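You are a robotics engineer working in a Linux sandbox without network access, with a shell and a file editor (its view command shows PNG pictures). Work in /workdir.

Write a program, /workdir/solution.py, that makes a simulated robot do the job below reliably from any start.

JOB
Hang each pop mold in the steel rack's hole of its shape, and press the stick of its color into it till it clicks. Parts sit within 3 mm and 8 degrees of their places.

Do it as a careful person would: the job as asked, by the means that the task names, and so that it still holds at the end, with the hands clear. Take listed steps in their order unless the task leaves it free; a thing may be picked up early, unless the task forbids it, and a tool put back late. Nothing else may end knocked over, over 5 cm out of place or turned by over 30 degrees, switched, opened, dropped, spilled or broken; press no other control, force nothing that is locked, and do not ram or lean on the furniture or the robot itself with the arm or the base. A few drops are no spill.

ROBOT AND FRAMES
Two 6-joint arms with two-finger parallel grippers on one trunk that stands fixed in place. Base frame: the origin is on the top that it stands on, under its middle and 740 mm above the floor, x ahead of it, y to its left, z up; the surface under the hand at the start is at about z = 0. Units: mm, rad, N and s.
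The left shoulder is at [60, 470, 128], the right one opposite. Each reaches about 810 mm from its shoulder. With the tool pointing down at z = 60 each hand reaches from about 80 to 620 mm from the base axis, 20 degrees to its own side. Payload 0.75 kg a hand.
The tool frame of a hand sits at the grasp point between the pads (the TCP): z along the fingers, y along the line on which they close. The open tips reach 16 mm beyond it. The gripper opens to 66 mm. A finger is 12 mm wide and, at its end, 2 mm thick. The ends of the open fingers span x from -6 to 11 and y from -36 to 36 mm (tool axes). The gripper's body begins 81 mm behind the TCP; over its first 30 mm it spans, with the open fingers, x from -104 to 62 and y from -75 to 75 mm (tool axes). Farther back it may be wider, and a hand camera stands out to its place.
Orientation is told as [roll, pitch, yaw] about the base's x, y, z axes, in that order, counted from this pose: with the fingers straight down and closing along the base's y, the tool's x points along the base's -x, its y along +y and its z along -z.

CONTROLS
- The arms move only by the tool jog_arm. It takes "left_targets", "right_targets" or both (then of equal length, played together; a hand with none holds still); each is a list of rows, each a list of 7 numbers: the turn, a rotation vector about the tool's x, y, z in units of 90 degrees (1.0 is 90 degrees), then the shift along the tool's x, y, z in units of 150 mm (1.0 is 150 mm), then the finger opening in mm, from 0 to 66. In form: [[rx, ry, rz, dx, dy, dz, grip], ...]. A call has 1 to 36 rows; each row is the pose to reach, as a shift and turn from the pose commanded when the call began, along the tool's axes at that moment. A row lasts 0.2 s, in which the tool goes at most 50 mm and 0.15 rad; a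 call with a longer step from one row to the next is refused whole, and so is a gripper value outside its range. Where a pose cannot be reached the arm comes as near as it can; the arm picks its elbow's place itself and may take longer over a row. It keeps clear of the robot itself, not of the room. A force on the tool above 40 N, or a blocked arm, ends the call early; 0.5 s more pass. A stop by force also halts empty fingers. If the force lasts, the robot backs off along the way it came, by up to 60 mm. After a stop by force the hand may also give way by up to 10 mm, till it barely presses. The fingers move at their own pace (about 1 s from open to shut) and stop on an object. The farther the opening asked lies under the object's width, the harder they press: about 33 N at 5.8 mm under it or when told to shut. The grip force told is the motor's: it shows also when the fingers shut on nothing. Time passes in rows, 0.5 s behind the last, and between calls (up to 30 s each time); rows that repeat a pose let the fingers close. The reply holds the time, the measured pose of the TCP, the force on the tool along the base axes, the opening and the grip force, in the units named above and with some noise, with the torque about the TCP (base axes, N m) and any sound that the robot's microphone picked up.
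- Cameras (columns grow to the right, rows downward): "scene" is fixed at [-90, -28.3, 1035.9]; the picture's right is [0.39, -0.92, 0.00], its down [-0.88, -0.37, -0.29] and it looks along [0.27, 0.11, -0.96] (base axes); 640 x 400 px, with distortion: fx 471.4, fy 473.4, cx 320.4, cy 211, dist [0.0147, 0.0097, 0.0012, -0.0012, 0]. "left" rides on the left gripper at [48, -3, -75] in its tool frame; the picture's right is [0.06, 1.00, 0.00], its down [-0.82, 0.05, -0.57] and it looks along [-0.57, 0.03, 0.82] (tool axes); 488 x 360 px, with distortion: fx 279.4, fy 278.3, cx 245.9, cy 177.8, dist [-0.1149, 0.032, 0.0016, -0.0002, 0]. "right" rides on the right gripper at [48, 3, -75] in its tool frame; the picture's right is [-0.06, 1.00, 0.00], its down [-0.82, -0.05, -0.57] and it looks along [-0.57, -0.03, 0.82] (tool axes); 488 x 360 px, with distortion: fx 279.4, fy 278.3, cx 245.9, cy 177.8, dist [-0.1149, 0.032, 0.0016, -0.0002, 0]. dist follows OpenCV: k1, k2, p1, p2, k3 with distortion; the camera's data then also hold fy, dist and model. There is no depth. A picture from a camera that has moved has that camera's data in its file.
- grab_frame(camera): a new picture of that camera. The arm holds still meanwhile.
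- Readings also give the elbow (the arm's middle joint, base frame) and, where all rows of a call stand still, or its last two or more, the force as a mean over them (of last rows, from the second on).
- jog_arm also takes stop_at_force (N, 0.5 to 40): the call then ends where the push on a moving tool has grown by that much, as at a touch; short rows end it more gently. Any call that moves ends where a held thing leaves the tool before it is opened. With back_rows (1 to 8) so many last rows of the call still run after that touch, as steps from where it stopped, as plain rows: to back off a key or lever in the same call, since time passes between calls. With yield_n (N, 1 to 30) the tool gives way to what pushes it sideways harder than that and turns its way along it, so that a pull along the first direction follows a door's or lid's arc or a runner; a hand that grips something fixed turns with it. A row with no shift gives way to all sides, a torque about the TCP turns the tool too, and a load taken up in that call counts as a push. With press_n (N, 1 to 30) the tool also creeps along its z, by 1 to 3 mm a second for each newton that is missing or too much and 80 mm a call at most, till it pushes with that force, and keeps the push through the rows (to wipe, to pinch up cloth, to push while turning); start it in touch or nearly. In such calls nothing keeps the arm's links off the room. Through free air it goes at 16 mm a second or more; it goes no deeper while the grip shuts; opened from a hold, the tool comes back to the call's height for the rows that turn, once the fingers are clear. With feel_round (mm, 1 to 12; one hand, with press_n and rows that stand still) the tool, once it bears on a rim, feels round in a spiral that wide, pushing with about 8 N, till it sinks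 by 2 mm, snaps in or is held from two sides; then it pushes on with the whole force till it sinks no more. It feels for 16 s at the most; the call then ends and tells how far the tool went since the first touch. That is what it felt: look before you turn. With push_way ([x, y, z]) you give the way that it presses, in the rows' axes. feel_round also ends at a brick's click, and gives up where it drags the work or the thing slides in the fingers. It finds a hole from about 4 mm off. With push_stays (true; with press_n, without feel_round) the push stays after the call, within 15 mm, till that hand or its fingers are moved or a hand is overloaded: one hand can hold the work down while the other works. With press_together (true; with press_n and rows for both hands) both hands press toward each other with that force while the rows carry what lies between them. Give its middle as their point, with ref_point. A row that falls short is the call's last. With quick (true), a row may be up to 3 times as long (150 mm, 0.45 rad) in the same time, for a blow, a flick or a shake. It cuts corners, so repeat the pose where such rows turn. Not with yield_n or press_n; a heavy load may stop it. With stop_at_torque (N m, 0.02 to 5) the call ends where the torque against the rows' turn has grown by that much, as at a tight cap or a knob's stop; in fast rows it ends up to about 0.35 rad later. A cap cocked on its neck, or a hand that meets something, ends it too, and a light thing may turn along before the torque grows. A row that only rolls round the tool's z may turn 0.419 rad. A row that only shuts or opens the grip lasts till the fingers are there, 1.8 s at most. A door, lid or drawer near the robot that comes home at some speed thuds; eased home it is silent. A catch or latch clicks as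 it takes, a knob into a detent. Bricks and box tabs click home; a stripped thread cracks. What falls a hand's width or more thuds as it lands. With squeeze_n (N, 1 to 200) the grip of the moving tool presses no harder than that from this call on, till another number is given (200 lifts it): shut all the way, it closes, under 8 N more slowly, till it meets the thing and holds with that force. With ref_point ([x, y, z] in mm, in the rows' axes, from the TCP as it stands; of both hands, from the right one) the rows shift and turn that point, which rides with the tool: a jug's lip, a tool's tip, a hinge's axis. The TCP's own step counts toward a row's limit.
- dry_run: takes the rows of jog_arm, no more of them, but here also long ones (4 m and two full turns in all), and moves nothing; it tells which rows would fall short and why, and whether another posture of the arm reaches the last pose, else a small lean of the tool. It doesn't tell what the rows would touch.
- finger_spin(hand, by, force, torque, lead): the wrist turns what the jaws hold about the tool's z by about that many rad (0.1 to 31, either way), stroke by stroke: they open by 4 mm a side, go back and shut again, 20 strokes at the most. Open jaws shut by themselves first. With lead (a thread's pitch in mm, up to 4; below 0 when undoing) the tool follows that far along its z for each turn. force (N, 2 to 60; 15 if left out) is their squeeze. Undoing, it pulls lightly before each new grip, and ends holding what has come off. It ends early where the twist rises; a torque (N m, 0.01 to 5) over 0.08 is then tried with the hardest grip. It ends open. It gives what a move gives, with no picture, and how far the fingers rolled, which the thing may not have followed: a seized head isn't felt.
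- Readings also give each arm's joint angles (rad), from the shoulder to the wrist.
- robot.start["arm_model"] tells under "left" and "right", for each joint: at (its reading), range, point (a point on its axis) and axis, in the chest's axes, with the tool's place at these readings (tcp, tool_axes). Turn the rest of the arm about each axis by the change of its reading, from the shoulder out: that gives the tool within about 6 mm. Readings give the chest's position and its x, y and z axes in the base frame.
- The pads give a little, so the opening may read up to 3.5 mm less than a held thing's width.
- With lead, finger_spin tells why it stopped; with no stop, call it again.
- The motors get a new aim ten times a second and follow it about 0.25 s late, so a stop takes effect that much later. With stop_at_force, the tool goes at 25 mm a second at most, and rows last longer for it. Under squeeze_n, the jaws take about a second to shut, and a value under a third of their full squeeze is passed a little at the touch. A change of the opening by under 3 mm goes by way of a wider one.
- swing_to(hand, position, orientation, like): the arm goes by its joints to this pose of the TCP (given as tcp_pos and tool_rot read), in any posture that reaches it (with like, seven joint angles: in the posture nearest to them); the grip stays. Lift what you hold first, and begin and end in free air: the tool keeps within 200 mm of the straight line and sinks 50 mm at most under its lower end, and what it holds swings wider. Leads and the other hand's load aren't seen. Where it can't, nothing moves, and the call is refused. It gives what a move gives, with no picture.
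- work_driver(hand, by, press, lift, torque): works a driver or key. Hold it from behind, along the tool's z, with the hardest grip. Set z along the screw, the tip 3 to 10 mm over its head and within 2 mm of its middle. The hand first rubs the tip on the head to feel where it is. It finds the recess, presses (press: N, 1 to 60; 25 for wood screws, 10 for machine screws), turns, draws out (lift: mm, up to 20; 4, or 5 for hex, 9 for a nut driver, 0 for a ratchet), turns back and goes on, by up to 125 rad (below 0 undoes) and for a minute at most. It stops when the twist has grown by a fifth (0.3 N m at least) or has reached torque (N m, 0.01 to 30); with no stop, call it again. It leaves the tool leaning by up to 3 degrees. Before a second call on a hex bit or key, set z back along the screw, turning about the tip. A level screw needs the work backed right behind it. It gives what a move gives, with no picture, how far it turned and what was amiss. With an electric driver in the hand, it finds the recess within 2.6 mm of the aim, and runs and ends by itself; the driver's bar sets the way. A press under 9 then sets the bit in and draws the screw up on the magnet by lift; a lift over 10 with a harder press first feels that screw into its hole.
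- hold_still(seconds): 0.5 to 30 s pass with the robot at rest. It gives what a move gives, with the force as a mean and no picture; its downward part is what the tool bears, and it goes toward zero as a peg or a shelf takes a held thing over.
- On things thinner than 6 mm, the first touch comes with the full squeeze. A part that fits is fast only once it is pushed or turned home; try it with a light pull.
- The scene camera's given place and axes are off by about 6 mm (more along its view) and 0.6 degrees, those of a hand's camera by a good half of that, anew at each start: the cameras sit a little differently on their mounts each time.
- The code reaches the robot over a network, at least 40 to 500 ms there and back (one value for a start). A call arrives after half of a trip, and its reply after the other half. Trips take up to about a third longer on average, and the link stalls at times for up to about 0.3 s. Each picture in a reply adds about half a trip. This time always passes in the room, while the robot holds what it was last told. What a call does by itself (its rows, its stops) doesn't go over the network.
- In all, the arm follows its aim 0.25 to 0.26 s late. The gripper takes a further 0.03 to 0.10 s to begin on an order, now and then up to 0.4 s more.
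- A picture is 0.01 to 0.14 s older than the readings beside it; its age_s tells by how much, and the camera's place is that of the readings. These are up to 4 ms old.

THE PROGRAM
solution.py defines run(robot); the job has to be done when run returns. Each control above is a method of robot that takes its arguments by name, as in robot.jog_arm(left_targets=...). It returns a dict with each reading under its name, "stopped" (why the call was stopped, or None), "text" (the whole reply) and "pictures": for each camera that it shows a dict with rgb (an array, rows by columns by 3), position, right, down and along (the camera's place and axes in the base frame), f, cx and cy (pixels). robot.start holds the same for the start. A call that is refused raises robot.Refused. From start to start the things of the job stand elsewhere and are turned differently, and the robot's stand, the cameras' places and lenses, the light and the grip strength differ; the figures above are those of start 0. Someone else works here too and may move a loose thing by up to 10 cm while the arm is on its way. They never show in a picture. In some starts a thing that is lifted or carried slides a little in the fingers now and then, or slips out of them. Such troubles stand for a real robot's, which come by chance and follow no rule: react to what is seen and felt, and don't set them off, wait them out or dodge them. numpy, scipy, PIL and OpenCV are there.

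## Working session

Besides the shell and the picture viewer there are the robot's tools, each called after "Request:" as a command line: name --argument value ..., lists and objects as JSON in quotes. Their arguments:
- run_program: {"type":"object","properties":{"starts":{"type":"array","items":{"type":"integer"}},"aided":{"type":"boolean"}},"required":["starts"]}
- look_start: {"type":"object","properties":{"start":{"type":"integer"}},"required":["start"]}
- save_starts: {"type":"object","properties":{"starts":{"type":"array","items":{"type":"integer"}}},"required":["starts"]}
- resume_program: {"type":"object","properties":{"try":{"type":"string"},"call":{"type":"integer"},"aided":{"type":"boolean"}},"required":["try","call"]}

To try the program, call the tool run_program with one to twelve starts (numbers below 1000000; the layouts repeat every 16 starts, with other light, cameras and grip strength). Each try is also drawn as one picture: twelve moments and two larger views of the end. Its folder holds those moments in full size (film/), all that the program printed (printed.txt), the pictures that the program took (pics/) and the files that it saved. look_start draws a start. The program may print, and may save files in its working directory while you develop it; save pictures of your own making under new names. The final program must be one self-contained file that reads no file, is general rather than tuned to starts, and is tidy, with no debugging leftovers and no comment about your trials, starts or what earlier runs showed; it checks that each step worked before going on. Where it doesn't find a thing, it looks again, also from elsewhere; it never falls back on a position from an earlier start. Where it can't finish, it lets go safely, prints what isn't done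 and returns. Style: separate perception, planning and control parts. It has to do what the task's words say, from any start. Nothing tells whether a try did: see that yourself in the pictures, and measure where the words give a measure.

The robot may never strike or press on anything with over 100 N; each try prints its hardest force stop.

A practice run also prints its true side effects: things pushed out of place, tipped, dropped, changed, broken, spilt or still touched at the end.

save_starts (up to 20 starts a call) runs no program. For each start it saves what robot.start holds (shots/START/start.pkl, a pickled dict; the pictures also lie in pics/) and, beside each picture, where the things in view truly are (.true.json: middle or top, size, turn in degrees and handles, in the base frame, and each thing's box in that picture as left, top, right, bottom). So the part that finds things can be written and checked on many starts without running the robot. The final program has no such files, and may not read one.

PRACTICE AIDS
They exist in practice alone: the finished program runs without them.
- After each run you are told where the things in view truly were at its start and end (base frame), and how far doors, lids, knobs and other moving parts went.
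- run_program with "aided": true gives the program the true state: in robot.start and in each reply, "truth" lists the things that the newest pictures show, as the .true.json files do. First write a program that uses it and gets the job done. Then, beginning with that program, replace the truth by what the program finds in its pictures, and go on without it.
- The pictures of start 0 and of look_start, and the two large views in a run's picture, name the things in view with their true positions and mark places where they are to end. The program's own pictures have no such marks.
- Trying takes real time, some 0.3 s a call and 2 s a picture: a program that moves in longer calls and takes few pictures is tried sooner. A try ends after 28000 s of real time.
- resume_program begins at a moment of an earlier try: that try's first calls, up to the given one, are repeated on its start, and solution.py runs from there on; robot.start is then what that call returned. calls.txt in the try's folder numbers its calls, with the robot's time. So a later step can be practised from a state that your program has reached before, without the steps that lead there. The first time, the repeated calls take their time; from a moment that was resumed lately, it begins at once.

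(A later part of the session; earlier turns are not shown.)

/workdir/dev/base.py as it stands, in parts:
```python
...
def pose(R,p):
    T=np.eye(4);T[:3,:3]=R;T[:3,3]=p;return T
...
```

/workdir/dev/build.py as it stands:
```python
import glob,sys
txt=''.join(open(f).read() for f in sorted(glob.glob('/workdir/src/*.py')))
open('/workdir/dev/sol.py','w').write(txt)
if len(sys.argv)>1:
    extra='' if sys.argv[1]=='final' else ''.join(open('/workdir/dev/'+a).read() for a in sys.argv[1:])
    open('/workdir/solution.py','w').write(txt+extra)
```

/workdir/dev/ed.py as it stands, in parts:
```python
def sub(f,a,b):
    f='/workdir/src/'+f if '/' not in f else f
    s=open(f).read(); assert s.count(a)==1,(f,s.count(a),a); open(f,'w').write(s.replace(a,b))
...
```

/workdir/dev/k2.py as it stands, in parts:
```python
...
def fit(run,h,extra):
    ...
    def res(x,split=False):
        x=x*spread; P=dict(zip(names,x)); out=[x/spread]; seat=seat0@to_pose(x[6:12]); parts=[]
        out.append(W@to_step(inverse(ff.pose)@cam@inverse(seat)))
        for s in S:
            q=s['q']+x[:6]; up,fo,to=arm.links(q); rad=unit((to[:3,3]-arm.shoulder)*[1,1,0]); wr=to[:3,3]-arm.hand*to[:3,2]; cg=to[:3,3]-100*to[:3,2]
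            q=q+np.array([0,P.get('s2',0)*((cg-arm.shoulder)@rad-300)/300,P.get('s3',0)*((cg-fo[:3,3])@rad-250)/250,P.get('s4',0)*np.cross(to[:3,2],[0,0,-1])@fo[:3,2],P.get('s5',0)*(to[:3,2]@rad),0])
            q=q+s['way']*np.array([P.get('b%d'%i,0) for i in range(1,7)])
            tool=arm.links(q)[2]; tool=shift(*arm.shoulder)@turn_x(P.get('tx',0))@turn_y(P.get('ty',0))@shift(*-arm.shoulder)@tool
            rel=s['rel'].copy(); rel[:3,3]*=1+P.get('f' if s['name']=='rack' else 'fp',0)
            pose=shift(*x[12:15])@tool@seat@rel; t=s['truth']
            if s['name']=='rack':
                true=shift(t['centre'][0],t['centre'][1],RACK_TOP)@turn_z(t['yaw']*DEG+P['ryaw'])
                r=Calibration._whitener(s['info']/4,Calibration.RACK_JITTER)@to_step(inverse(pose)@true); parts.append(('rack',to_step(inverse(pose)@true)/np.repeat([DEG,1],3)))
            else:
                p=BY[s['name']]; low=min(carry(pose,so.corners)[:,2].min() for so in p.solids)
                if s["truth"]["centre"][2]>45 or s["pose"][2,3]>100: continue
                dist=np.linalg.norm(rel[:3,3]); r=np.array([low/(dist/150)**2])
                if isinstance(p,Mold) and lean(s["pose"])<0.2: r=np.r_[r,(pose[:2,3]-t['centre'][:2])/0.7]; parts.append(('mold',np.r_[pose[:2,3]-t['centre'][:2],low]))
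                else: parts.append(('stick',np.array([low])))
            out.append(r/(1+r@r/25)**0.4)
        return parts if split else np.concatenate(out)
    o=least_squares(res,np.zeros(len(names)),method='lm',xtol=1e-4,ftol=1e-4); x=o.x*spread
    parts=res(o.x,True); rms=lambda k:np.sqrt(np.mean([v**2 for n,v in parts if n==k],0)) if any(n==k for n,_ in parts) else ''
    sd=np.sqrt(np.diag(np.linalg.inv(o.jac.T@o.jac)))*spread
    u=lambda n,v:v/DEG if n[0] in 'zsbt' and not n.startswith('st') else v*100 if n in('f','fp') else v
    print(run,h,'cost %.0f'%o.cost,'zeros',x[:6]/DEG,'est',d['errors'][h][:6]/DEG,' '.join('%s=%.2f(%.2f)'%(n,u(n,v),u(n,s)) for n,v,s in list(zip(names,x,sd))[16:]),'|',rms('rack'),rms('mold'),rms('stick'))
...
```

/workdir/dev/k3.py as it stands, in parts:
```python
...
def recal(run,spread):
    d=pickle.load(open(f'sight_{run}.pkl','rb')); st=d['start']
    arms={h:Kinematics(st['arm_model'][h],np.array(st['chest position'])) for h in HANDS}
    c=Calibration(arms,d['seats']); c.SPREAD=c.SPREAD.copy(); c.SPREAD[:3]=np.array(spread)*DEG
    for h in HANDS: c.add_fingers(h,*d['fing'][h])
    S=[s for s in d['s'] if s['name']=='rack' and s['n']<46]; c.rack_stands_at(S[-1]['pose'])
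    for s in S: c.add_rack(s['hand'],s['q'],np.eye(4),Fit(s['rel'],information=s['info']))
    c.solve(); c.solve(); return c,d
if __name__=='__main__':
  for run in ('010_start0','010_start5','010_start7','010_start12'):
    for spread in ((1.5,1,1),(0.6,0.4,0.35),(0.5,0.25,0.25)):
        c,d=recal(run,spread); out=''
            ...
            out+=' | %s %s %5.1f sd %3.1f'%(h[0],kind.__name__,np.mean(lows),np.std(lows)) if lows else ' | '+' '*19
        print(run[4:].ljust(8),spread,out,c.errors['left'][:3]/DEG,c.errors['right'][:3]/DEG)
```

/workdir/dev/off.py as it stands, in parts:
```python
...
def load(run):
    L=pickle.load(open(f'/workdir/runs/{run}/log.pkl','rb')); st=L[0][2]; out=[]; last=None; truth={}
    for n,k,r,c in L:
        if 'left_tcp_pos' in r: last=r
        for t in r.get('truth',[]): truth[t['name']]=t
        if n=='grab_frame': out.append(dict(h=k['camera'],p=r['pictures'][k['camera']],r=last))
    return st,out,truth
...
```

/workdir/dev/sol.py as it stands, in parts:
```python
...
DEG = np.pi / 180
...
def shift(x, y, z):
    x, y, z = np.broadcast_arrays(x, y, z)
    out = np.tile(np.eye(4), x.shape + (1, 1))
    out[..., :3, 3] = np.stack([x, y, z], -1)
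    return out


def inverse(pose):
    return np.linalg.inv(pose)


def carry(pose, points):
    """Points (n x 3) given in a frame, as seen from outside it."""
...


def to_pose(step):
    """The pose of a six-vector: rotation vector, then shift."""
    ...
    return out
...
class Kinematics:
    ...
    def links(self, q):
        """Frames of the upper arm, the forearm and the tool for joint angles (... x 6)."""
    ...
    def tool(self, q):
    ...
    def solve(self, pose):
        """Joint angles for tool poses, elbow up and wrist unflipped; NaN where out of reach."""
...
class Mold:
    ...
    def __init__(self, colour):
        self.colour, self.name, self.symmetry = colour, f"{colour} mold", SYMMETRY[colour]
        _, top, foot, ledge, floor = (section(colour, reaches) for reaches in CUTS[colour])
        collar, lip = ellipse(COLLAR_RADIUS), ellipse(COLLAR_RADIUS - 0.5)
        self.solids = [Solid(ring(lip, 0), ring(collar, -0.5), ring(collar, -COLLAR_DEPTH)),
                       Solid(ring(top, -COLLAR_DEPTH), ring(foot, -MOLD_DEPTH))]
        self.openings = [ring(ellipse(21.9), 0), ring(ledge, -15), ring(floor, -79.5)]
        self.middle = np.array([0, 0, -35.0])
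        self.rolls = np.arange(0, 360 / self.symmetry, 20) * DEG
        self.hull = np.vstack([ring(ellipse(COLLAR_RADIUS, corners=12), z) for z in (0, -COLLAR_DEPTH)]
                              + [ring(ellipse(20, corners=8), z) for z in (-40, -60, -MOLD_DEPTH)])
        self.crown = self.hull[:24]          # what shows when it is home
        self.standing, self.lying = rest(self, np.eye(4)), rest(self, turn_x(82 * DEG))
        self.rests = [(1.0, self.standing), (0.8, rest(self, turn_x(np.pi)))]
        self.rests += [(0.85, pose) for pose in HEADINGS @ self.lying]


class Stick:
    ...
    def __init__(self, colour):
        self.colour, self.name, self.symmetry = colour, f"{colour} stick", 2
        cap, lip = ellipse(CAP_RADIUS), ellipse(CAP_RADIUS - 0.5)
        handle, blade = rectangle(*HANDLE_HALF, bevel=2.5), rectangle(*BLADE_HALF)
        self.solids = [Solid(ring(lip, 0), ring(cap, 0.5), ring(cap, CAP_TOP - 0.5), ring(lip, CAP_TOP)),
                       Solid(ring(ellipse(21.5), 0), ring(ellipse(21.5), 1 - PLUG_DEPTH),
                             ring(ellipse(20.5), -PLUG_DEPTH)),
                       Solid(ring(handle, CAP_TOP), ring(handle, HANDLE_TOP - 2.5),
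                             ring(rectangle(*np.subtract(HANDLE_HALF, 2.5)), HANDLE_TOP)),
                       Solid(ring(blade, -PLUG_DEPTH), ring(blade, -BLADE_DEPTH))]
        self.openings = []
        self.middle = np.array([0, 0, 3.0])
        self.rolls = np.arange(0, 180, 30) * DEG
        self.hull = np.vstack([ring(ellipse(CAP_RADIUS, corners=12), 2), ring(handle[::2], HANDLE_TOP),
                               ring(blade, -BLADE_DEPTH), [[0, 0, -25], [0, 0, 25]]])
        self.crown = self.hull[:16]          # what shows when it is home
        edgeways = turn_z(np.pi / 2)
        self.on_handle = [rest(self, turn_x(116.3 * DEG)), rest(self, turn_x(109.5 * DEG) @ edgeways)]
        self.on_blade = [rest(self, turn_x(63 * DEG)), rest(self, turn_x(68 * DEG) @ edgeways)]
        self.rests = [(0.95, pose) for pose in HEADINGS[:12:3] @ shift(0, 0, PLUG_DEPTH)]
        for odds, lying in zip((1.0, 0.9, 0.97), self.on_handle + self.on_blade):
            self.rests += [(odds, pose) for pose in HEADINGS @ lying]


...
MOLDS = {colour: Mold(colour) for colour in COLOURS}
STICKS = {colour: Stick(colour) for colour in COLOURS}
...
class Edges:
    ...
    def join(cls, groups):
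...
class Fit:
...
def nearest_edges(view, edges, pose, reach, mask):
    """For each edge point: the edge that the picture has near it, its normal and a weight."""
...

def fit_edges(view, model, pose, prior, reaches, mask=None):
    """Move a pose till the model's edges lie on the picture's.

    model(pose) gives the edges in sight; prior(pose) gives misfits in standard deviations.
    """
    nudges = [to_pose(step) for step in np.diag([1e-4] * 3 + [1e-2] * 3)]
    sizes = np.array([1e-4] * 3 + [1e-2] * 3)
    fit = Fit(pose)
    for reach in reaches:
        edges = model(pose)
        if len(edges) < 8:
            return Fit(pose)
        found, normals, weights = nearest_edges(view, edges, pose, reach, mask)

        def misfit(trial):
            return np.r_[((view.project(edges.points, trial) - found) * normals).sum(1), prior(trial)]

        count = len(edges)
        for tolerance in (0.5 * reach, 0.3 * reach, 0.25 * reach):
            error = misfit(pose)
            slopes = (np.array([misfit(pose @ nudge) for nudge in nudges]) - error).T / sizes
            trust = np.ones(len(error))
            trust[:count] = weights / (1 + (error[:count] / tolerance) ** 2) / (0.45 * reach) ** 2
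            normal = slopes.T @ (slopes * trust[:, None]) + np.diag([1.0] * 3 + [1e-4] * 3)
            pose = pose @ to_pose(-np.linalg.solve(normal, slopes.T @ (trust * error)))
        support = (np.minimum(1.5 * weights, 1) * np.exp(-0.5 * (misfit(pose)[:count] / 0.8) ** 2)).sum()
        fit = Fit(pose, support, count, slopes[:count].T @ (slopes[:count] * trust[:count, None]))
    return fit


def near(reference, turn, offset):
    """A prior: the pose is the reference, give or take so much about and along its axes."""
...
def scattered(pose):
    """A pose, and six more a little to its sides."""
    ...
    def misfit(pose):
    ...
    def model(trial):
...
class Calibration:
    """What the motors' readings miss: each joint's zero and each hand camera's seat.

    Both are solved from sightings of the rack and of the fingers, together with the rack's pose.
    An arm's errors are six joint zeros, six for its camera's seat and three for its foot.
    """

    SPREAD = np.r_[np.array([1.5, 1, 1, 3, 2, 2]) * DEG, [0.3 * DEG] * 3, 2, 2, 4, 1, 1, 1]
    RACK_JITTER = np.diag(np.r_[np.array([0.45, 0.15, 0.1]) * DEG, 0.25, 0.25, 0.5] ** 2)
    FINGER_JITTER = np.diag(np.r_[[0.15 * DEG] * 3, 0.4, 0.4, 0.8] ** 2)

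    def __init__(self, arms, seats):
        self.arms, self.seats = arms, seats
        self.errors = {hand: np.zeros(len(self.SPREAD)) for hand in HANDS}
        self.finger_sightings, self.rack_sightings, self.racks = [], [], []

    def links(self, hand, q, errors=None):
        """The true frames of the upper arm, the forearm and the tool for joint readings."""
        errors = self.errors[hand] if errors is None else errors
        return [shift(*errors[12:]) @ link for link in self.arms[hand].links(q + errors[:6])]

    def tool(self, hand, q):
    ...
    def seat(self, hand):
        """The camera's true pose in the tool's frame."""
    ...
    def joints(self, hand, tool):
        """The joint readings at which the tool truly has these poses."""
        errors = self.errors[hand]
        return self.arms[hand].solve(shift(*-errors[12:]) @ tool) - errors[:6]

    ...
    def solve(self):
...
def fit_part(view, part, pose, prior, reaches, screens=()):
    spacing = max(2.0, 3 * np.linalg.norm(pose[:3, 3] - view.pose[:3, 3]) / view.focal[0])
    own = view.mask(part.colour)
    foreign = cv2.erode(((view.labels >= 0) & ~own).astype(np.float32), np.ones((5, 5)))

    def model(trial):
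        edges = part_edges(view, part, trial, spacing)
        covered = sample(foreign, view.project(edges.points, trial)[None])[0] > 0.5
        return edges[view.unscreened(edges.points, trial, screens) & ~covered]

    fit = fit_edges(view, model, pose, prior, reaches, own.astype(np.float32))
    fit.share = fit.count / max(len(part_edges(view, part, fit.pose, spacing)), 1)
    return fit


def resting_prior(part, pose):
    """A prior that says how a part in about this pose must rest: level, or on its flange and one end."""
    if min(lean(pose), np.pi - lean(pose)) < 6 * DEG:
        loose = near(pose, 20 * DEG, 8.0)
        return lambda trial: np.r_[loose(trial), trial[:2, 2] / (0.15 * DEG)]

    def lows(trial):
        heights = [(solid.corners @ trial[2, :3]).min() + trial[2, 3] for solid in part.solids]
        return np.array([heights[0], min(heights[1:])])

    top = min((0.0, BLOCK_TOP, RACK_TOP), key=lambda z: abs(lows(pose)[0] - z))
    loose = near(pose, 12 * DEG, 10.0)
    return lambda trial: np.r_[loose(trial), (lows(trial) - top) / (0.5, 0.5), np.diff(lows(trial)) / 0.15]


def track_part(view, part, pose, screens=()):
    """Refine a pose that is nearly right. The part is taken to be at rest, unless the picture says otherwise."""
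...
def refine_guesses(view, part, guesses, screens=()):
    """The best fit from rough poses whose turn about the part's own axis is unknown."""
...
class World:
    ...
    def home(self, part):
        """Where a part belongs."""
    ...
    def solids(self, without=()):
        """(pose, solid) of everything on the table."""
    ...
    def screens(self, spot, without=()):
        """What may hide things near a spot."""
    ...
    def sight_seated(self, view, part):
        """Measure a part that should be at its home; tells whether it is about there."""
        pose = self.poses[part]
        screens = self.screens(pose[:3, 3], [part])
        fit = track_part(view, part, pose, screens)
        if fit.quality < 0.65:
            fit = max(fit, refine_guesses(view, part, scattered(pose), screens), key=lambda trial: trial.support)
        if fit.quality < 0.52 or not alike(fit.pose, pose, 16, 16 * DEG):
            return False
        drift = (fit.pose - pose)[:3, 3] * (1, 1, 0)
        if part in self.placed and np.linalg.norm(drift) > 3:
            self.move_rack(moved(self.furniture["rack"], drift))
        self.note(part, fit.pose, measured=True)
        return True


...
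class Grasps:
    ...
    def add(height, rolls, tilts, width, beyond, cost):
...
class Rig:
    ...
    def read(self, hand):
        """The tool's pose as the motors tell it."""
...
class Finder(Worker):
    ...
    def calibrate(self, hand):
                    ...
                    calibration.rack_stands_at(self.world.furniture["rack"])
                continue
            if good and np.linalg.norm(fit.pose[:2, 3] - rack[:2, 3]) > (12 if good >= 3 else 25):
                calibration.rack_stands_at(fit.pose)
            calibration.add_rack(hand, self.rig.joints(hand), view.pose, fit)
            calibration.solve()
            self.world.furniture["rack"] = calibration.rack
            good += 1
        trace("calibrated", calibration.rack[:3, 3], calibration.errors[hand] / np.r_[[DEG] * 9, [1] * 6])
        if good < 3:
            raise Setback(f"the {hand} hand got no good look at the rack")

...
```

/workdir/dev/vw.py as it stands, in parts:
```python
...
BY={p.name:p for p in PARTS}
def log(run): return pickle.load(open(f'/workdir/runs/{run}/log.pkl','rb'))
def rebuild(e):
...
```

```bash
cd /workdir/dev && sed -i "s/rel\[:3,3\]\*=1+P.get('f' if s\['name'\]=='rack' else 'fp',0)/rel[:3,3]*=1+P.get('f' if s['name']=='rack' else 'fm' if 'mold' in s['name'] else 'fp',0)/; s/n in('f','fp')/n in('f','fp','fm')/" k2.py && (python3 k2.py 010_start0,010_start5 f,fp,fm f,fp,fm,tx,ty f,fp,fm,s2,s3,s5 > /tmp/a.txt & python3 k2.py 010_start7,010_start12 f,fp,fm f,fp,fm,tx,ty f,fp,fm,s2,s3,s5 > /tmp/b.txt; wait); cat /tmp/a.txt /tmp/b.txt | sed 's/010_start//; s/  */ /g; s/est \[[^]]*\]//'; python3 - <<'EOF'
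import pickle
for r in ('010_start0','010_start5','010_start7','010_start12'):
    st=pickle.load(open(f'sight_{r}.pkl','rb'))['start']; print(st['chest position'],st['chest axes'])
EOF
```

```text
0 left cost 74 zeros [ 1.22 0.61 0.12 -3.75 0.07 2.82]  f=0.70(0.18) fp=-1.55(0.32) fm=-0.16(0.16) | [0.49 0.4 0.1 0.4 0.17 0.67] [0.48 0.72 1.85] [2.43]
0 left cost 35 zeros [ 1.18 0.93 0.11 -3.58 0.04 2.85]  f=-0.16(0.19) fp=-1.03(0.30) fm=-0.05(0.16) tx=0.07(0.18) ty=-0.95(0.16) | [0.67 0.25 0.08 0.18 0.16 0.55] [0.52 0.57 0.7 ] [0.65]
0 left cost 69 zeros [ 1.22 0.19 0.35 -3.73 -0.02 2.82]  f=0.74(0.19) fp=-1.63(0.32) fm=-0.19(0.16) s2=0.41(0.13) s3=-0.31(0.27) s5=0.10(0.13) | [0.49 0.52 0.1 0.43 0.2 0.66] [0.45 0.61 1.28] [2.42]
0 right cost 20 zeros [ 0.07 0.1 0.03 1.1 -1.36 -1.84]  f=0.35(0.42) fp=-1.40(0.43) fm=0.00(1.00) | [0.46 0.25 0.18 0.21 0.19 0.46] [2.26]
0 right cost 15 zeros [ 0.09 -0.35 0.05 1.15 -1.36 -1.79]  f=0.10(0.43) fp=-0.56(0.51) fm=-0.00(1.00) tx=-0.54(0.31) ty=-0.37(0.28) | [0.27 0.22 0.17 0.19 0.15 0.47] [1.82]
0 right cost 16 zeros [ 0.06 -0.34 0.21 1.1 -1.32 -2.05]  f=0.03(0.44) fp=-0.92(0.59) fm=0.00(1.00) s2=0.43(0.28) s3=0.12(0.56) s5=-0.45(0.20) | [0.4 0.22 0.13 0.12 0.24 0.4 ] [2.23]
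5 left cost 42 zeros [-0.17 0.26 0.12 0.08 -0.02 1.09]  f=0.01(0.14) fp=0.61(0.81) fm=-0.51(0.18) | [0.57 0.37 0.38 0.5 0.83 1.3 ] [0.64 0.45 1.02] [0.6]
5 left cost 34 zeros [-0.16 0.33 0.17 0.11 -0.07 1.06]  f=0.12(0.14) fp=-0.31(0.84) fm=-0.49(0.19) tx=-0.06(0.22) ty=-0.49(0.14) | [0.58 0.38 0.39 0.52 0.84 1.31] [0.57 0.45 0.49] [0.3]
5 left cost 42 zeros [-0.17 0.23 0.11 0.08 -0.02 1.08]  f=0.02(0.14) fp=0.53(0.84) fm=-0.50(0.18) s2=0.03(0.10) s3=0.06(0.31) s5=-0.03(0.13) | [0.57 0.37 0.38 0.51 0.83 1.31] [0.65 0.44 1.03] [0.52]
5 right cost 37 zeros [-0.45 -0.4 0.09 1.96 -0.6 1.18]  f=-0.14(0.40) fp=-1.14(0.40) fm=-0.04(0.65) | [0.9 0.42 0.09 0.71 0.18 0.74] [1.28 1.04 0.08] [2.06]
5 right cost 23 zeros [-0.47 -0.33 0.12 1.91 -0.64 1.14]  f=0.05(0.40) fp=-0.88(0.42) fm=0.44(0.65) tx=0.21(0.15) ty=0.31(0.20) | [0.79 0.3 0.09 0.66 0.17 0.66] [1.3 1.14 0.2 ] [1.47]
5 right cost 37 zeros [-0.45 -0.36 0.13 1.95 -0.6 1.2 ]  f=-0.11(0.43) fp=-1.23(0.44) fm=-0.08(0.65) s2=-0.04(0.22) s3=-0.16(0.42) s5=0.01(0.17) | [0.9 0.42 0.09 0.72 0.18 0.73] [1.29 1.09 0.11] [2.04]
7 left cost 93 zeros [ 0.31 0.37 -0.19 -1.13 2.48 5.22]  f=0.11(0.15) fp=-1.57(0.40) fm=0.35(0.27) | [0.35 0.19 0.09 0.41 0.36 0.56] [0.57 0.69 0.64] [2.33]
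7 left cost 85 zeros [ 0.31 0.49 -0.2 -1.1 2.45 5.21]  f=0.03(0.15) fp=-1.09(0.42) fm=0.63(0.30) tx=0.05(0.20) ty=-0.38(0.15) | [0.46 0.18 0.09 0.41 0.34 0.56] [0.52 0.68 0.51] [2.33]
7 left cost 91 zeros [ 0.3 0.35 -0.21 -1.13 2.45 5.2 ]  f=0.04(0.16) fp=-1.62(0.42) fm=0.26(0.28) s2=-0.01(0.08) s3=0.20(0.24) s5=0.08(0.11) | [0.34 0.2 0.1 0.4 0.32 0.59] [0.56 0.76 0.64] [2.31]
7 right cost 22 zeros [-0.61 -0.69 0.23 3.59 -1.89 1.48]  f=-0.18(0.30) fp=-0.61(0.48) fm=0.00(1.00) | [0.58 0.42 0.15 0.4 0.32 0.48] [2.07]
7 right cost 20 zeros [-0.64 -0.69 0.34 3.56 -1.95 1.44]  f=-0.10(0.29) fp=-1.17(0.55) fm=0.00(1.00) tx=0.18(0.37) ty=0.38(0.26) | [0.51 0.31 0.13 0.44 0.26 0.51] [2.06]
7 right cost 20 zeros [-0.6 -1.2 0.46 3.6 -1.83 1.58]  f=-0.11(0.30) fp=-0.16(0.53) fm=-0.00(1.00) s2=0.34(0.19) s3=0.28(0.48) s5=-0.54(0.37) | [0.56 0.34 0.12 0.47 0.26 0.23] [2.25]
12 left cost 42 zeros [-0.32 -0.02 0.22 0.81 0.45 -1.59]  f=0.16(0.13) fp=-0.46(0.67) fm=0.25(0.19) | [0.38 0.2 0.1 1.32 1.26 0.85] [0.41 0.35 0.58] [2.75]
12 left cost 40 zeros [-0.31 0.24 0.19 0.82 0.45 -1.57]  f=0.10(0.13) fp=-0.78(0.68) fm=0.29(0.20) tx=-0.09(0.13) ty=-0.27(0.13) | [0.43 0.19 0.1 1.32 1.28 0.79] [0.39 0.35 0.53] [2.69]
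12 left cost 41 zeros [-0.32 -0.11 0.21 0.8 0.42 -1.57]  f=0.12(0.14) fp=-0.36(0.67) fm=0.24(0.19) s2=0.06(0.11) s3=0.24(0.23) s5=-0.05(0.10) | [0.37 0.2 0.1 1.31 1.27 0.85] [0.39 0.37 0.6 ] [2.78]
12 right cost 14 zeros [ 0.32 0.17 -0.37 -1.55 1.04 -1.03]  f=0.27(0.24) fp=-1.20(0.33) fm=0.00(1.00) | [0.56 0.15 0.08 0.18 0.2 0.38] [1.47]
12 right cost 14 zeros [ 0.32 0.15 -0.38 -1.54 1.04 -1.02]  f=0.28(0.24) fp=-1.15(0.37) fm=0.00(1.00) tx=-0.04(0.31) ty=-0.03(0.16) | [0.55 0.15 0.08 0.18 0.2 0.38] [1.48]
12 right cost 14 zeros [ 0.32 0.22 -0.53 -1.55 1.07 -1.03]  f=0.22(0.25) fp=-1.09(0.41) fm=0.00(1.00) s2=-0.05(0.16) s3=0.40(0.43) s5=-0.07(0.17) | [0.56 0.15 0.08 0.18 0.2 0.42] [1.47]
[0.1, 0.0, 127.9] [[1.0, 0.0004, 0.0], [-0.0004, 1.0, 0.0], [0.0, 0.0, 1.0]]
[-0.0, 0.0, 127.9] [[1.0, 0.0, 0.0], [0.0, 1.0, 0.0], [0.0, 0.0, 1.0]]
[-0.1, 0.2, 128.1] [[1.0, 0.0, 0.0], [0.0, 1.0, 0.0], [0.0, 0.0, 1.0]]
[-0.1, -0.1, 128.0] [[1.0, 0.0004, 0.0], [-0.0004, 1.0, 0.0], [0.0, 0.0, 1.0]]
```

```bash
cd /workdir/dev && cat ed.py && python3 - <<'EOF'
from ed import *
sub('d_calibration','''    An arm's errors are six joint zeros, six for its camera's seat and three for its foot.
    """

    SPREAD = np.r_[np.array([1.5, 1, 1, 3, 2, 2]) * DEG, [0.3 * DEG] * 3, 2, 2, 4, 1, 1, 1]''','''    An arm's errors are six joint zeros, six for its camera's seat and six for its foot.
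    """

    SPREAD = np.r_[np.array([0.6, 0.45, 0.35, 3, 2, 2.5]) * DEG, [0.3 * DEG] * 3, 2, 2, 4,
                   np.array([0.4, 0.4, 0.1]) * DEG, 1, 1, 1]''')
sub('d_calibration','''        return [shift(*errors[12:]) @ link for link in self.arms[hand].links(q + errors[:6])]
''','''        foot = self._foot(hand, errors)
        return [foot @ link for link in self.arms[hand].links(q + errors[:6])]

    def _foot(self, hand, errors):
        place = shift(*self.arms[hand].shoulder[:2], 0)
        return place @ to_pose(errors[12:]) @ inverse(place)
''')
sub('d_calibration','solve(shift(*-errors[12:]) @ tool)','solve(inverse(self._foot(hand, errors)) @ tool)')
sub('i_job','np.r_[[DEG] * 9, [1] * 6]','np.r_[[DEG] * 9, [1] * 3, [DEG] * 3, [1] * 3]')
EOF
python3 build.py; sed -i "s/for spread in ((1.5,1,1),(0.6,0.4,0.35),(0.5,0.25,0.25)):/for spread in ((0.6,0.45,0.35),):/; s/c.errors\['left'\]\[:3\]\/DEG,c.errors\['right'\]\[:3\]\/DEG/c.errors['left'][[0,1,2,12,13]]\/DEG,c.errors['right'][[0,1,2,12,13]]\/DEG/" k3.py; python3 k3.py
```

```text
def sub(f,a,b):
    f='/workdir/src/'+f if '/' not in f else f
    s=open(f).read(); assert s.count(a)==1,(f,s.count(a),a); open(f,'w').write(s.replace(a,b))
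def cut(f,a,b,new):
    f='/workdir/src/'+f if '/' not in f else f
    s=open(f).read(); assert s.count(a)==1,(f,s.count(a),a); i=s.index(a); j=s.index(b,i) if b else len(s); open(f,'w').write(s[:i]+new+s[j:])
start0   (0.6, 0.45, 0.35)  | l Mold  -1.5 sd 1.6 | l Stick  -4.9 sd 2.6 |                     | r Stick  -3.9 sd 2.3 [  0.62   0.85   0.03  -6.58 -46.6 ] [-0.05  0.23 -0.21  6.58 46.6 ]
start5   (0.6, 0.45, 0.35)  | l Mold  -0.3 sd 1.2 | l Stick   1.7 sd 0.0 | r Mold  -0.1 sd 0.0 | r Stick  -2.3 sd 2.3 [-0.18  0.11  0.24 -1.33 44.8 ] [ -0.32  -0.44   0.07   1.33 -44.8 ]
start7   (0.6, 0.45, 0.35)  | l Mold  -0.0 sd 0.8 | l Stick  -0.7 sd 1.1 |                     | r Stick  -1.7 sd 2.0 [-0.59 -0.    0.27  3.16 47.94] [ -0.26  -0.61  -0.    -3.16 -47.94]
start12  (0.6, 0.45, 0.35)  | l Mold  -0.5 sd 0.9 | l Stick  -1.3 sd 1.0 |                     | r Stick  -2.4 sd 1.5 [ -0.27  -0.11   0.32   7.57 -23.33] [ 0.51  0.1  -0.24 -7.57 23.34]Traceback (most recent call last):
  File "<stdin>", line 2, in <module>
  File "/workdir/dev/ed.py", line 3, in sub
    s=open(f).read(); assert s.count(a)==1,(f,s.count(a),a); open(f,'w').write(s.replace(a,b))
      ~~~~^^^
FileNotFoundError: [Errno 2] No such file or directory: '/workdir/src/d_calibration'
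```

```bash
cd /workdir/dev && cat > ed.py <<'EOF'
import glob
def _path(f): return f if '/' in f else glob.glob('/workdir/src/'+f+'*')[0]
def sub(f,a,b):
    f=_path(f); s=open(f).read(); assert s.count(a)==1,(f,s.count(a),a); open(f,'w').write(s.replace(a,b))
def cut(f,a,b,new):
    f=_path(f); s=open(f).read(); assert s.count(a)==1,(f,s.count(a),a); i=s.index(a); j=s.index(b,i) if b else len(s); open(f,'w').write(s[:i]+new+s[j:])
EOF
python3 - <<'EOF'
from ed import *
sub('d_calibration','''    An arm's errors are six joint zeros, six for its camera's seat and three for its foot.
    """

    SPREAD = np.r_[np.array([1.5, 1, 1, 3, 2, 2]) * DEG, [0.3 * DEG] * 3, 2, 2, 4, 1, 1, 1]''','''    An arm's errors are six joint zeros, six for its camera's seat and six for its foot.
    """

    SPREAD = np.r_[np.array([0.6, 0.45, 0.35, 3, 2, 2.5]) * DEG, [0.3 * DEG] * 3, 2, 2, 4,
                   np.array([0.4, 0.4, 0.1]) * DEG, 1, 1, 1]''')
sub('d_calibration','''        return [shift(*errors[12:]) @ link for link in self.arms[hand].links(q + errors[:6])]
''','''        foot = self._foot(hand, errors)
        return [foot @ link for link in self.arms[hand].links(q + errors[:6])]

    def _foot(self, hand, errors):
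        place = shift(*self.arms[hand].shoulder[:2], 0)
        return place @ to_pose(errors[12:]) @ inverse(place)
''')
sub('d_calibration','solve(shift(*-errors[12:]) @ tool)','solve(inverse(self._foot(hand, errors)) @ tool)')
sub('i_job','np.r_[[DEG] * 9, [1] * 6]','np.r_[[DEG] * 9, [1] * 3, [DEG] * 3, [1] * 3]')
EOF
python3 build.py; python3 k3.py
```

```text
start0   (0.6, 0.45, 0.35)  | l Mold   0.1 sd 0.8 | l Stick  -2.7 sd 1.1 |                     | r Stick  -3.2 sd 2.1 [ 0.59  0.41  0.06  0.49 -0.27] [ 0.04  0.04 -0.19 -0.21 -0.03]
start5   (0.6, 0.45, 0.35)  | l Mold  -0.3 sd 1.0 | l Stick   1.1 sd 0.0 | r Mold   0.4 sd 0.0 | r Stick  -2.3 sd 1.5 [-0.19  0.15  0.21  0.01 -0.13] [-0.27 -0.16  0.08  0.35  0.21]
start7   (0.6, 0.45, 0.35)  | l Mold  -0.1 sd 0.8 | l Stick  -1.0 sd 1.1 |                     | r Stick  -3.2 sd 2.4 [-0.57  0.04  0.22 -0.02  0.06] [-0.22 -0.22  0.01  0.46  0.32]
start12  (0.6, 0.45, 0.35)  | l Mold  -0.3 sd 0.9 | l Stick  -1.6 sd 1.1 |                     | r Stick  -2.2 sd 1.5 [-0.26 -0.03  0.31  0.01 -0.14] [ 0.53  0.02 -0.24 -0.09  0.  ]
```

```bash
cd /workdir/dev && cat > k4.py <<'EOF'
from k3 import *
orig=sol.nearest_edges; BIAS=[0]
def biased(view,edges,pose,reach,mask):
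    f,n,w=orig(view,edges,pose,reach,mask); return f+BIAS[0]*n*edges.outline[:,None],n,w
sol.nearest_edges=biased
for run in sys.argv[1:]:
    c,d=recal(run,(0.6,0.45,0.35)); V={e['n']:e for e in log(run)['views']}; res={}
    for s in d['s']:
        if s['name']=='rack' or not s['truth'] or s['truth']['centre'][2]>45 or s['pose'][2,3]>100 or np.linalg.norm(s['rel'][:3,3])>240: continue
        v,w=rebuild(V[s['n']]); p=BY[s['name']]; fix=c.tool(s['hand'],s['q'])@c.seat(s['hand'])@inverse(v.pose)
        for b in (0,0.25,0.5):
            BIAS[0]=b; f=fit_part(v,p,s['pose'],near(s['pose'],8*DEG,12),(4,3,2,2),w.screens(s['pose'][:3,3],[p]))
            res.setdefault((type(p).__name__,s['hand'],np.linalg.norm(s['rel'][:3,3])>170),{}).setdefault(b,[]).append((min(carry(fix@f.pose,so.corners)[:,2].min() for so in p.solids),f.quality))
    for k in sorted(res): print(run,k,len(res[k][0]),' | '.join('%.2f: %5.1f sd %.1f q %.3f'%(b,np.mean(a,0)[0],np.std(a,0)[0],np.mean(a,0)[1]) for b,a in res[k].items()))
EOF
(python3 k4.py 010_start0 010_start5 > /tmp/a.txt & python3 k4.py 010_start7 010_start12 > /tmp/b.txt; wait); cat /tmp/a.txt /tmp/b.txt | sed 's/np.//'
```

```text
010_start0 ('Mold', 'left', False_) 11 0.00:  -0.1 sd 0.8 q 0.788 | 0.25:   0.3 sd 0.9 q 0.782 | 0.50:   0.7 sd 0.8 q 0.769
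010_start0 ('Mold', 'left', True_) 4 0.00:   0.7 sd 0.3 q 0.852 | 0.25:   1.2 sd 0.3 q 0.849 | 0.50:   1.7 sd 0.3 q 0.832
010_start0 ('Stick', 'left', False_) 3 0.00:  -2.4 sd 0.8 q 0.812 | 0.25:  -2.1 sd 0.7 q 0.800 | 0.50:  -1.8 sd 0.6 q 0.806
010_start0 ('Stick', 'left', True_) 14 0.00:  -2.8 sd 1.1 q 0.871 | 0.25:  -1.7 sd 1.0 q 0.859 | 0.50:  -0.6 sd 1.0 q 0.837
010_start0 ('Stick', 'right', False_) 2 0.00:  -3.3 sd 1.0 q 0.754 | 0.25:  -2.5 sd 1.5 q 0.766 | 0.50:  -1.8 sd 1.8 q 0.768
010_start0 ('Stick', 'right', True_) 11 0.00:  -3.1 sd 1.9 q 0.771 | 0.25:  -1.6 sd 1.5 q 0.769 | 0.50:  -0.4 sd 1.6 q 0.750
010_start5 ('Mold', 'left', False_) 8 0.00:  -0.1 sd 1.0 q 0.774 | 0.25:   0.1 sd 0.9 q 0.763 | 0.50:   0.4 sd 0.9 q 0.744
010_start5 ('Mold', 'left', True_) 2 0.00:  -0.8 sd 0.5 q 0.734 | 0.25:  -0.3 sd 0.7 q 0.721 | 0.50:   0.2 sd 0.9 q 0.703
010_start5 ('Mold', 'right', False_) 1 0.00:   0.4 sd 0.0 q 0.943 | 0.25:   0.7 sd 0.0 q 0.932 | 0.50:   0.9 sd 0.0 q 0.912
010_start5 ('Stick', 'left', False_) 1 0.00:   1.0 sd 0.0 q 0.802 | 0.25:   1.3 sd 0.0 q 0.782 | 0.50:   1.5 sd 0.0 q 0.767
010_start5 ('Stick', 'left', True_) 1 0.00:   1.1 sd 0.0 q 0.909 | 0.25:   1.7 sd 0.0 q 0.918 | 0.50:   2.1 sd 0.0 q 0.925
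010_start5 ('Stick', 'right', False_) 5 0.00:  -1.7 sd 0.2 q 0.817 | 0.25:  -1.3 sd 0.1 q 0.803 | 0.50:  -0.9 sd 0.2 q 0.789
010_start5 ('Stick', 'right', True_) 19 0.00:  -2.4 sd 1.7 q 0.821 | 0.25:  -1.3 sd 1.5 q 0.816 | 0.50:  -0.2 sd 1.4 q 0.796
010_start7 ('Mold', 'left', False_) 14 0.00:  -0.1 sd 0.9 q 0.787 | 0.25:   0.3 sd 0.8 q 0.780 | 0.50:   0.5 sd 0.8 q 0.763
010_start7 ('Mold', 'left', True_) 1 0.00:  -0.9 sd 0.0 q 0.770 | 0.25:  -0.5 sd 0.0 q 0.751 | 0.50:  -0.3 sd 0.0 q 0.722
010_start7 ('Stick', 'left', False_) 7 0.00:  -0.5 sd 0.9 q 0.841 | 0.25:  -0.2 sd 0.9 q 0.832 | 0.50:   0.0 sd 0.9 q 0.818
010_start7 ('Stick', 'left', True_) 9 0.00:  -1.4 sd 1.1 q 0.846 | 0.25:  -0.5 sd 0.7 q 0.840 | 0.50:   0.3 sd 0.7 q 0.829
010_start7 ('Stick', 'right', False_) 2 0.00:  -1.0 sd 0.3 q 0.711 | 0.25:  -0.7 sd 0.3 q 0.698 | 0.50:  -0.3 sd 0.3 q 0.670
010_start7 ('Stick', 'right', True_) 4 0.00:  -4.2 sd 2.3 q 0.735 | 0.25:  -2.7 sd 1.6 q 0.736 | 0.50:  -1.2 sd 1.2 q 0.711
010_start12 ('Mold', 'left', False_) 13 0.00:   0.0 sd 0.4 q 0.799 | 0.25:   0.3 sd 0.3 q 0.793 | 0.50:   0.5 sd 0.3 q 0.776
010_start12 ('Mold', 'left', True_) 9 0.00:  -0.7 sd 1.3 q 0.763 | 0.25:  -0.1 sd 1.2 q 0.755 | 0.50:   0.5 sd 1.1 q 0.740
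010_start12 ('Stick', 'left', False_) 1 0.00:  -0.5 sd 0.0 q 0.673 | 0.25:  -0.4 sd 0.0 q 0.666 | 0.50:  -0.3 sd 0.0 q 0.684
010_start12 ('Stick', 'left', True_) 2 0.00:  -2.2 sd 0.9 q 0.827 | 0.25:  -1.3 sd 0.3 q 0.819 | 0.50:  -0.7 sd 0.2 q 0.800
010_start12 ('Stick', 'right', False_) 4 0.00:  -1.5 sd 0.3 q 0.775 | 0.25:  -1.1 sd 0.3 q 0.786 | 0.50:  -0.8 sd 0.3 q 0.790
010_start12 ('Stick', 'right', True_) 15 0.00:  -2.5 sd 1.6 q 0.740 | 0.25:  -1.3 sd 1.3 q 0.743 | 0.50:  -0.2 sd 1.1 q 0.728
```

```bash
cd /workdir/dev && python3 - <<'EOF'
from ed import *
# outline bias
sub('c_','''def fit_edges(view, model, pose, prior, reaches, mask=None):
    """Move a pose till the model's edges lie on the picture's.

    model(pose) gives the edges in sight; prior(pose) gives misfits in standard deviations.
    """''','''def fit_edges(view, model, pose, prior, reaches, mask=None, bleed=0.0):
    """Move a pose till the model's edges lie on the picture's.

    model(pose) gives the edges in sight; prior(pose) gives misfits in standard deviations;
    bleed is by how many pixels a bright background eats into an outline.
    """''')
sub('c_','''        found, normals, weights = nearest_edges(view, edges, pose, reach, mask)
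''','''        found, normals, weights = nearest_edges(view, edges, pose, reach, mask)
        found = found + bleed * normals * edges.outline[:, None]
''')
sub('e_','reaches, own.astype(np.float32))','reaches, own.astype(np.float32), bleed=0.4)')
sub('e_','(lows(trial) - top) / (0.5, 0.5), np.diff','(lows(trial) - top) / 2.5, np.diff')
# how a stick shows in its mold
sub('b_','''        self.crown = self.hull[:24]          # what shows when it is home
''','''        self.crown = self.hull[:24]          # the part of it that shows when it is home
        self.at_home = self                  # what to look for then
''')
sub('b_','''        self.crown = self.hull[:16]          # what shows when it is home
''','''        self.crown = self.hull[:16]
        self.at_home = copy.copy(self)       # cap and handle, on top of the mold's collar
        self.at_home.solids = [self.solids[0], self.solids[2], MOLDS[colour].solids[0]]
''')
sub('f_','''        screens = self.screens(pose[:3, 3], [part])
        fit = track_part(view, part, pose, screens)
        if fit.quality < 0.65:
            fit = max(fit, refine_guesses(view, part, scattered(pose), screens), key=lambda trial: trial.support)
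''','''        screens = self.screens(pose[:3, 3], [part, MOLDS[part.colour]])
        fit = track_part(view, part.at_home, pose, screens)
        if fit.quality < 0.65:
            anew = refine_guesses(view, part.at_home, scattered(pose), screens)
            fit = max(fit, anew, key=lambda trial: trial.support)
''')
EOF
python3 build.py; cat > k5.py <<'EOF'
from vw import *
import re
for run in sys.argv[1:]:
    d=log(run); V={e['n']:e for e in d['views']}
    for l in open(f'/workdir/runs/{run}/say.txt'):
        m=re.match(r'(\d+) seated (\w+ stick) \w+ (.*)',l)
        if m and int(m[1])<900:
            v,w=rebuild(V[int(m[1])]); p=BY[m[2]]; mold=MOLDS[p.colour]
            if mold not in w.poses: continue
            w.placed.discard(p); w.placed.add(mold); x=w.poses[p]=w.home(p)
            f=track_part(v,p.at_home,x,w.screens(x[:3,3],[p,mold])); t=time.time()
            ok=w.sight_seated(v,p); off=inverse(w.home(p))@w.poses[p]
            print(run,m[1],m[2],'old',m[3],'new',ok,w.misfit(p)/(1,1,DEG,DEG),'z %.1f q %.2f t %.1f'%(off[2,3],f.quality,time.time()-t))
    # the stick's model on an empty mold
    for l in open(f'/workdir/runs/{run}/say.txt'):
        m=re.match(r'(\d+) seated (\w+) mold',l)
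        if m and int(m[1])<340:
            v,w=rebuild(V[int(m[1])]); p=STICKS[m[2]]; x=w.poses[p]=w.home(p); f=track_part(v,p.at_home,x,w.screens(x[:3,3],[p,MOLDS[m[2]]]))
            print('  empty',m[2],w.sight_seated(v,p),'q %.2f'%f.quality,w.misfit(p)/(1,1,DEG,DEG))
EOF
(python3 k5.py 010_start0 010_start5 > /tmp/a.txt & python3 k5.py 010_start7 010_start12 > /tmp/b.txt; wait); cat /tmp/a.txt /tmp/b.txt
```

```text
010_start0 328 purple stick old [3.1 6.7 2.2 3.3] new True [ 1.51  0.22  0.04 48.05] z -0.2 q 0.60 t 1.0
010_start0 666 orange stick old [1.2 1.1 0.  3.6] new True [0.96 0.21 0.04 3.42] z -0.2 q 0.87 t 0.1
010_start0 801 green stick old [1.2 2.7 0.  0.4] new True [1.17 2.04 0.05 0.72] z -2.0 q 0.78 t 0.1
010_start0 875 yellow stick old [ 0.6  1.6  0.1 10.9] new True [ 0.88  0.19  0.09 11.28] z -0.2 q 0.74 t 0.1
010_start0 890 orange stick old [ 1.2  1.3  0.1 12.2] new True [ 4.47  0.32  0.11 13.12] z 0.3 q 0.75 t 0.1
010_start0 892 green stick old [0.4 1.6 0.1 1.6] new True [0.24 0.88 0.1  1.68] z -0.9 q 0.80 t 0.1
  empty purple True q 0.67 [ 2.09 13.54  0.06 13.69]
  empty red True q 0.62 [ 4.01 15.28  0.01 10.16]
  empty orange True q 0.69 [ 1.77 14.27  0.04  1.24]
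  empty green True q 0.60 [ 1.57 13.92  0.05 15.39]
  empty yellow True q 0.72 [ 1.28 14.46  0.01 14.3 ]
010_start5 291 purple stick old [1.3 2.4 0.  0.6] new True [1.15 0.92 0.05 0.48] z -0.9 q 0.71 t 0.1
010_start5 364 red stick old [0.8 2.4 0.1 9.2] new True [ 0.87  0.91  0.05 11.49] z -0.9 q 0.70 t 0.1
010_start5 520 orange stick old [1.5 1.8 0.  3.2] new True [1.93 1.4  0.03 1.58] z -1.4 q 0.72 t 0.1
010_start5 597 green stick old [3.2 3.2 0.1 0.1] new True [3.8  3.3  0.05 0.2 ] z -3.3 q 0.76 t 0.1
010_start5 659 yellow stick old [0.5 2.8 0.1 3. ] new True [0.94 1.93 0.01 4.51] z -1.9 q 0.76 t 0.1
010_start5 661 purple stick old [1.3 2.5 0.1 4.1] new True [2.1  2.96 0.05 2.8 ] z -3.0 q 0.66 t 0.1
010_start5 667 orange stick old [1.5 0.1 0.1 3.9] new True [6.91 1.84 0.06 2.05] z -1.8 q 0.76 t 0.1
010_start5 672 yellow stick old [0.5 0.  0.  4.2] new True [13.79  0.22  0.03  2.44] z 0.2 q 0.25 t 1.1
  empty purple True q 0.60 [ 2.28 15.52  0.04 89.48]
  empty red True q 0.64 [ 2.51 15.63  0.01 58.4 ]
  empty orange True q 0.64 [ 2.73 14.77  0.02  8.58]
  empty green True q 0.69 [ 1.32 13.08  0.03 12.3 ]
  empty yellow True q 0.55 [ 4.87 13.77  3.68 34.3 ]
010_start7 313 purple stick old [0.4 1.  0.1 6.2] new True [0.2  0.34 0.08 6.53] z 0.3 q 0.82 t 0.1
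010_start7 386 red stick old [0.2 2.3 0.1 6.9] new True [2.3  4.35 0.02 3.48] z -4.3 q 0.71 t 0.1
010_start7 459 orange stick old [1.7 4.9 0.  1.9] new True [0.39 1.89 0.05 0.4 ] z -1.9 q 0.66 t 0.1
010_start7 496 green stick old [0.3 4.2 1.3 6.1] new True [0.94 2.49 0.05 5.64] z -2.5 q 0.66 t 0.1
010_start7 577 yellow stick old [0.3 2.2 0.  1.1] new True [0.64 0.86 0.07 2.66] z -0.9 q 0.72 t 0.1
010_start7 579 purple stick old [0.8 0.4 0.  6.9] new True [1.71 2.02 0.04 4.12] z -2.0 q 0.65 t 1.1
010_start7 581 red stick old [0.8 2.3 0.1 0.5] new True [0.61 1.35 0.09 0.94] z -1.3 q 0.81 t 0.1
010_start7 586 yellow stick old [0.4 2.6 0.  0.9] new True [1.14 3.36 0.01 0.49] z -3.4 q 0.67 t 0.1
010_start7 839 purple stick old [0.8 0.2 0.  7. ] new True [5.33 3.3  0.01 2.02] z -3.3 q 0.73 t 0.1
010_start7 841 red stick old [1.3 0.7 0.  7.1] new True [1.03 0.68 0.03 8.2 ] z 0.7 q 0.75 t 0.1
010_start7 843 yellow stick old [2.3 1.3 0.1 4.9] new True [1.74 0.57 0.02 4.37] z -0.6 q 0.69 t 0.1
  empty purple True q 0.67 [ 0.74 14.45  0.03  8.71]
  empty red True q 0.68 [ 3.02 15.54  0.02 36.59]
  empty orange True q 0.67 [ 2.64 15.5   0.04 12.26]
  empty green True q 0.71 [ 2.47 14.79  0.03  6.78]
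  empty yellow True q 0.62 [ 3.28 14.91  0.05 89.24]
010_start12 413 purple stick old [1.6 1.7 0.  4.1] new True [1.66 1.19 0.04 4.06] z -1.2 q 0.69 t 0.1
010_start12 487 red stick old [2.4 2.4 1.4 6.8] new True [ 1.39  1.11  3.82 21.98] z 1.1 q 0.58 t 1.0
010_start12 595 orange stick old [0.7 0.1 0.1 0.5] new True [0.63 1.05 0.05 1.2 ] z 1.0 q 0.71 t 0.1
010_start12 665 green stick old [0.6 0.3 0.  4.7] new True [0.45 0.14 0.03 4.63] z -0.1 q 0.69 t 0.1
010_start12 742 yellow stick old [1.3 0.4 0.  5.1] new True [2.   0.03 0.01 6.79] z 0.0 q 0.75 t 0.1
010_start12 745 purple stick old [2.5 2.3 0.1 4.6] new True [1.11 0.43 0.05 6.06] z -0.4 q 0.79 t 0.1
010_start12 748 red stick old [1.4 1.6 0.  0.8] new True [1.34 0.81 0.03 2.39] z -0.8 q 0.77 t 0.1
010_start12 750 orange stick old [1.3 0.8 0.  3.4] new True [1.32 0.63 0.04 5.15] z 0.6 q 0.71 t 0.1
010_start12 752 green stick old [0.9 0.8 0.  3.5] new True [1.06 0.6  0.04 5.18] z 0.6 q 0.75 t 0.1
010_start12 754 yellow stick old [1.7 1.3 0.1 1.5] new True [2.6  1.51 0.05 2.87] z -1.5 q 0.69 t 0.1
  empty red True q 0.64 [ 2.27 13.91  0.05 24.74]
  empty orange True q 0.59 [ 2.13 12.31  7.7  44.82]
  empty green True q 0.64 [ 2.34 14.07  0.07 30.35]
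  empty yellow True q 0.71 [ 2.34 12.5   0.05  1.4 ]
  empty purple False q 0.49 [0. 0. 0. 0.]
```

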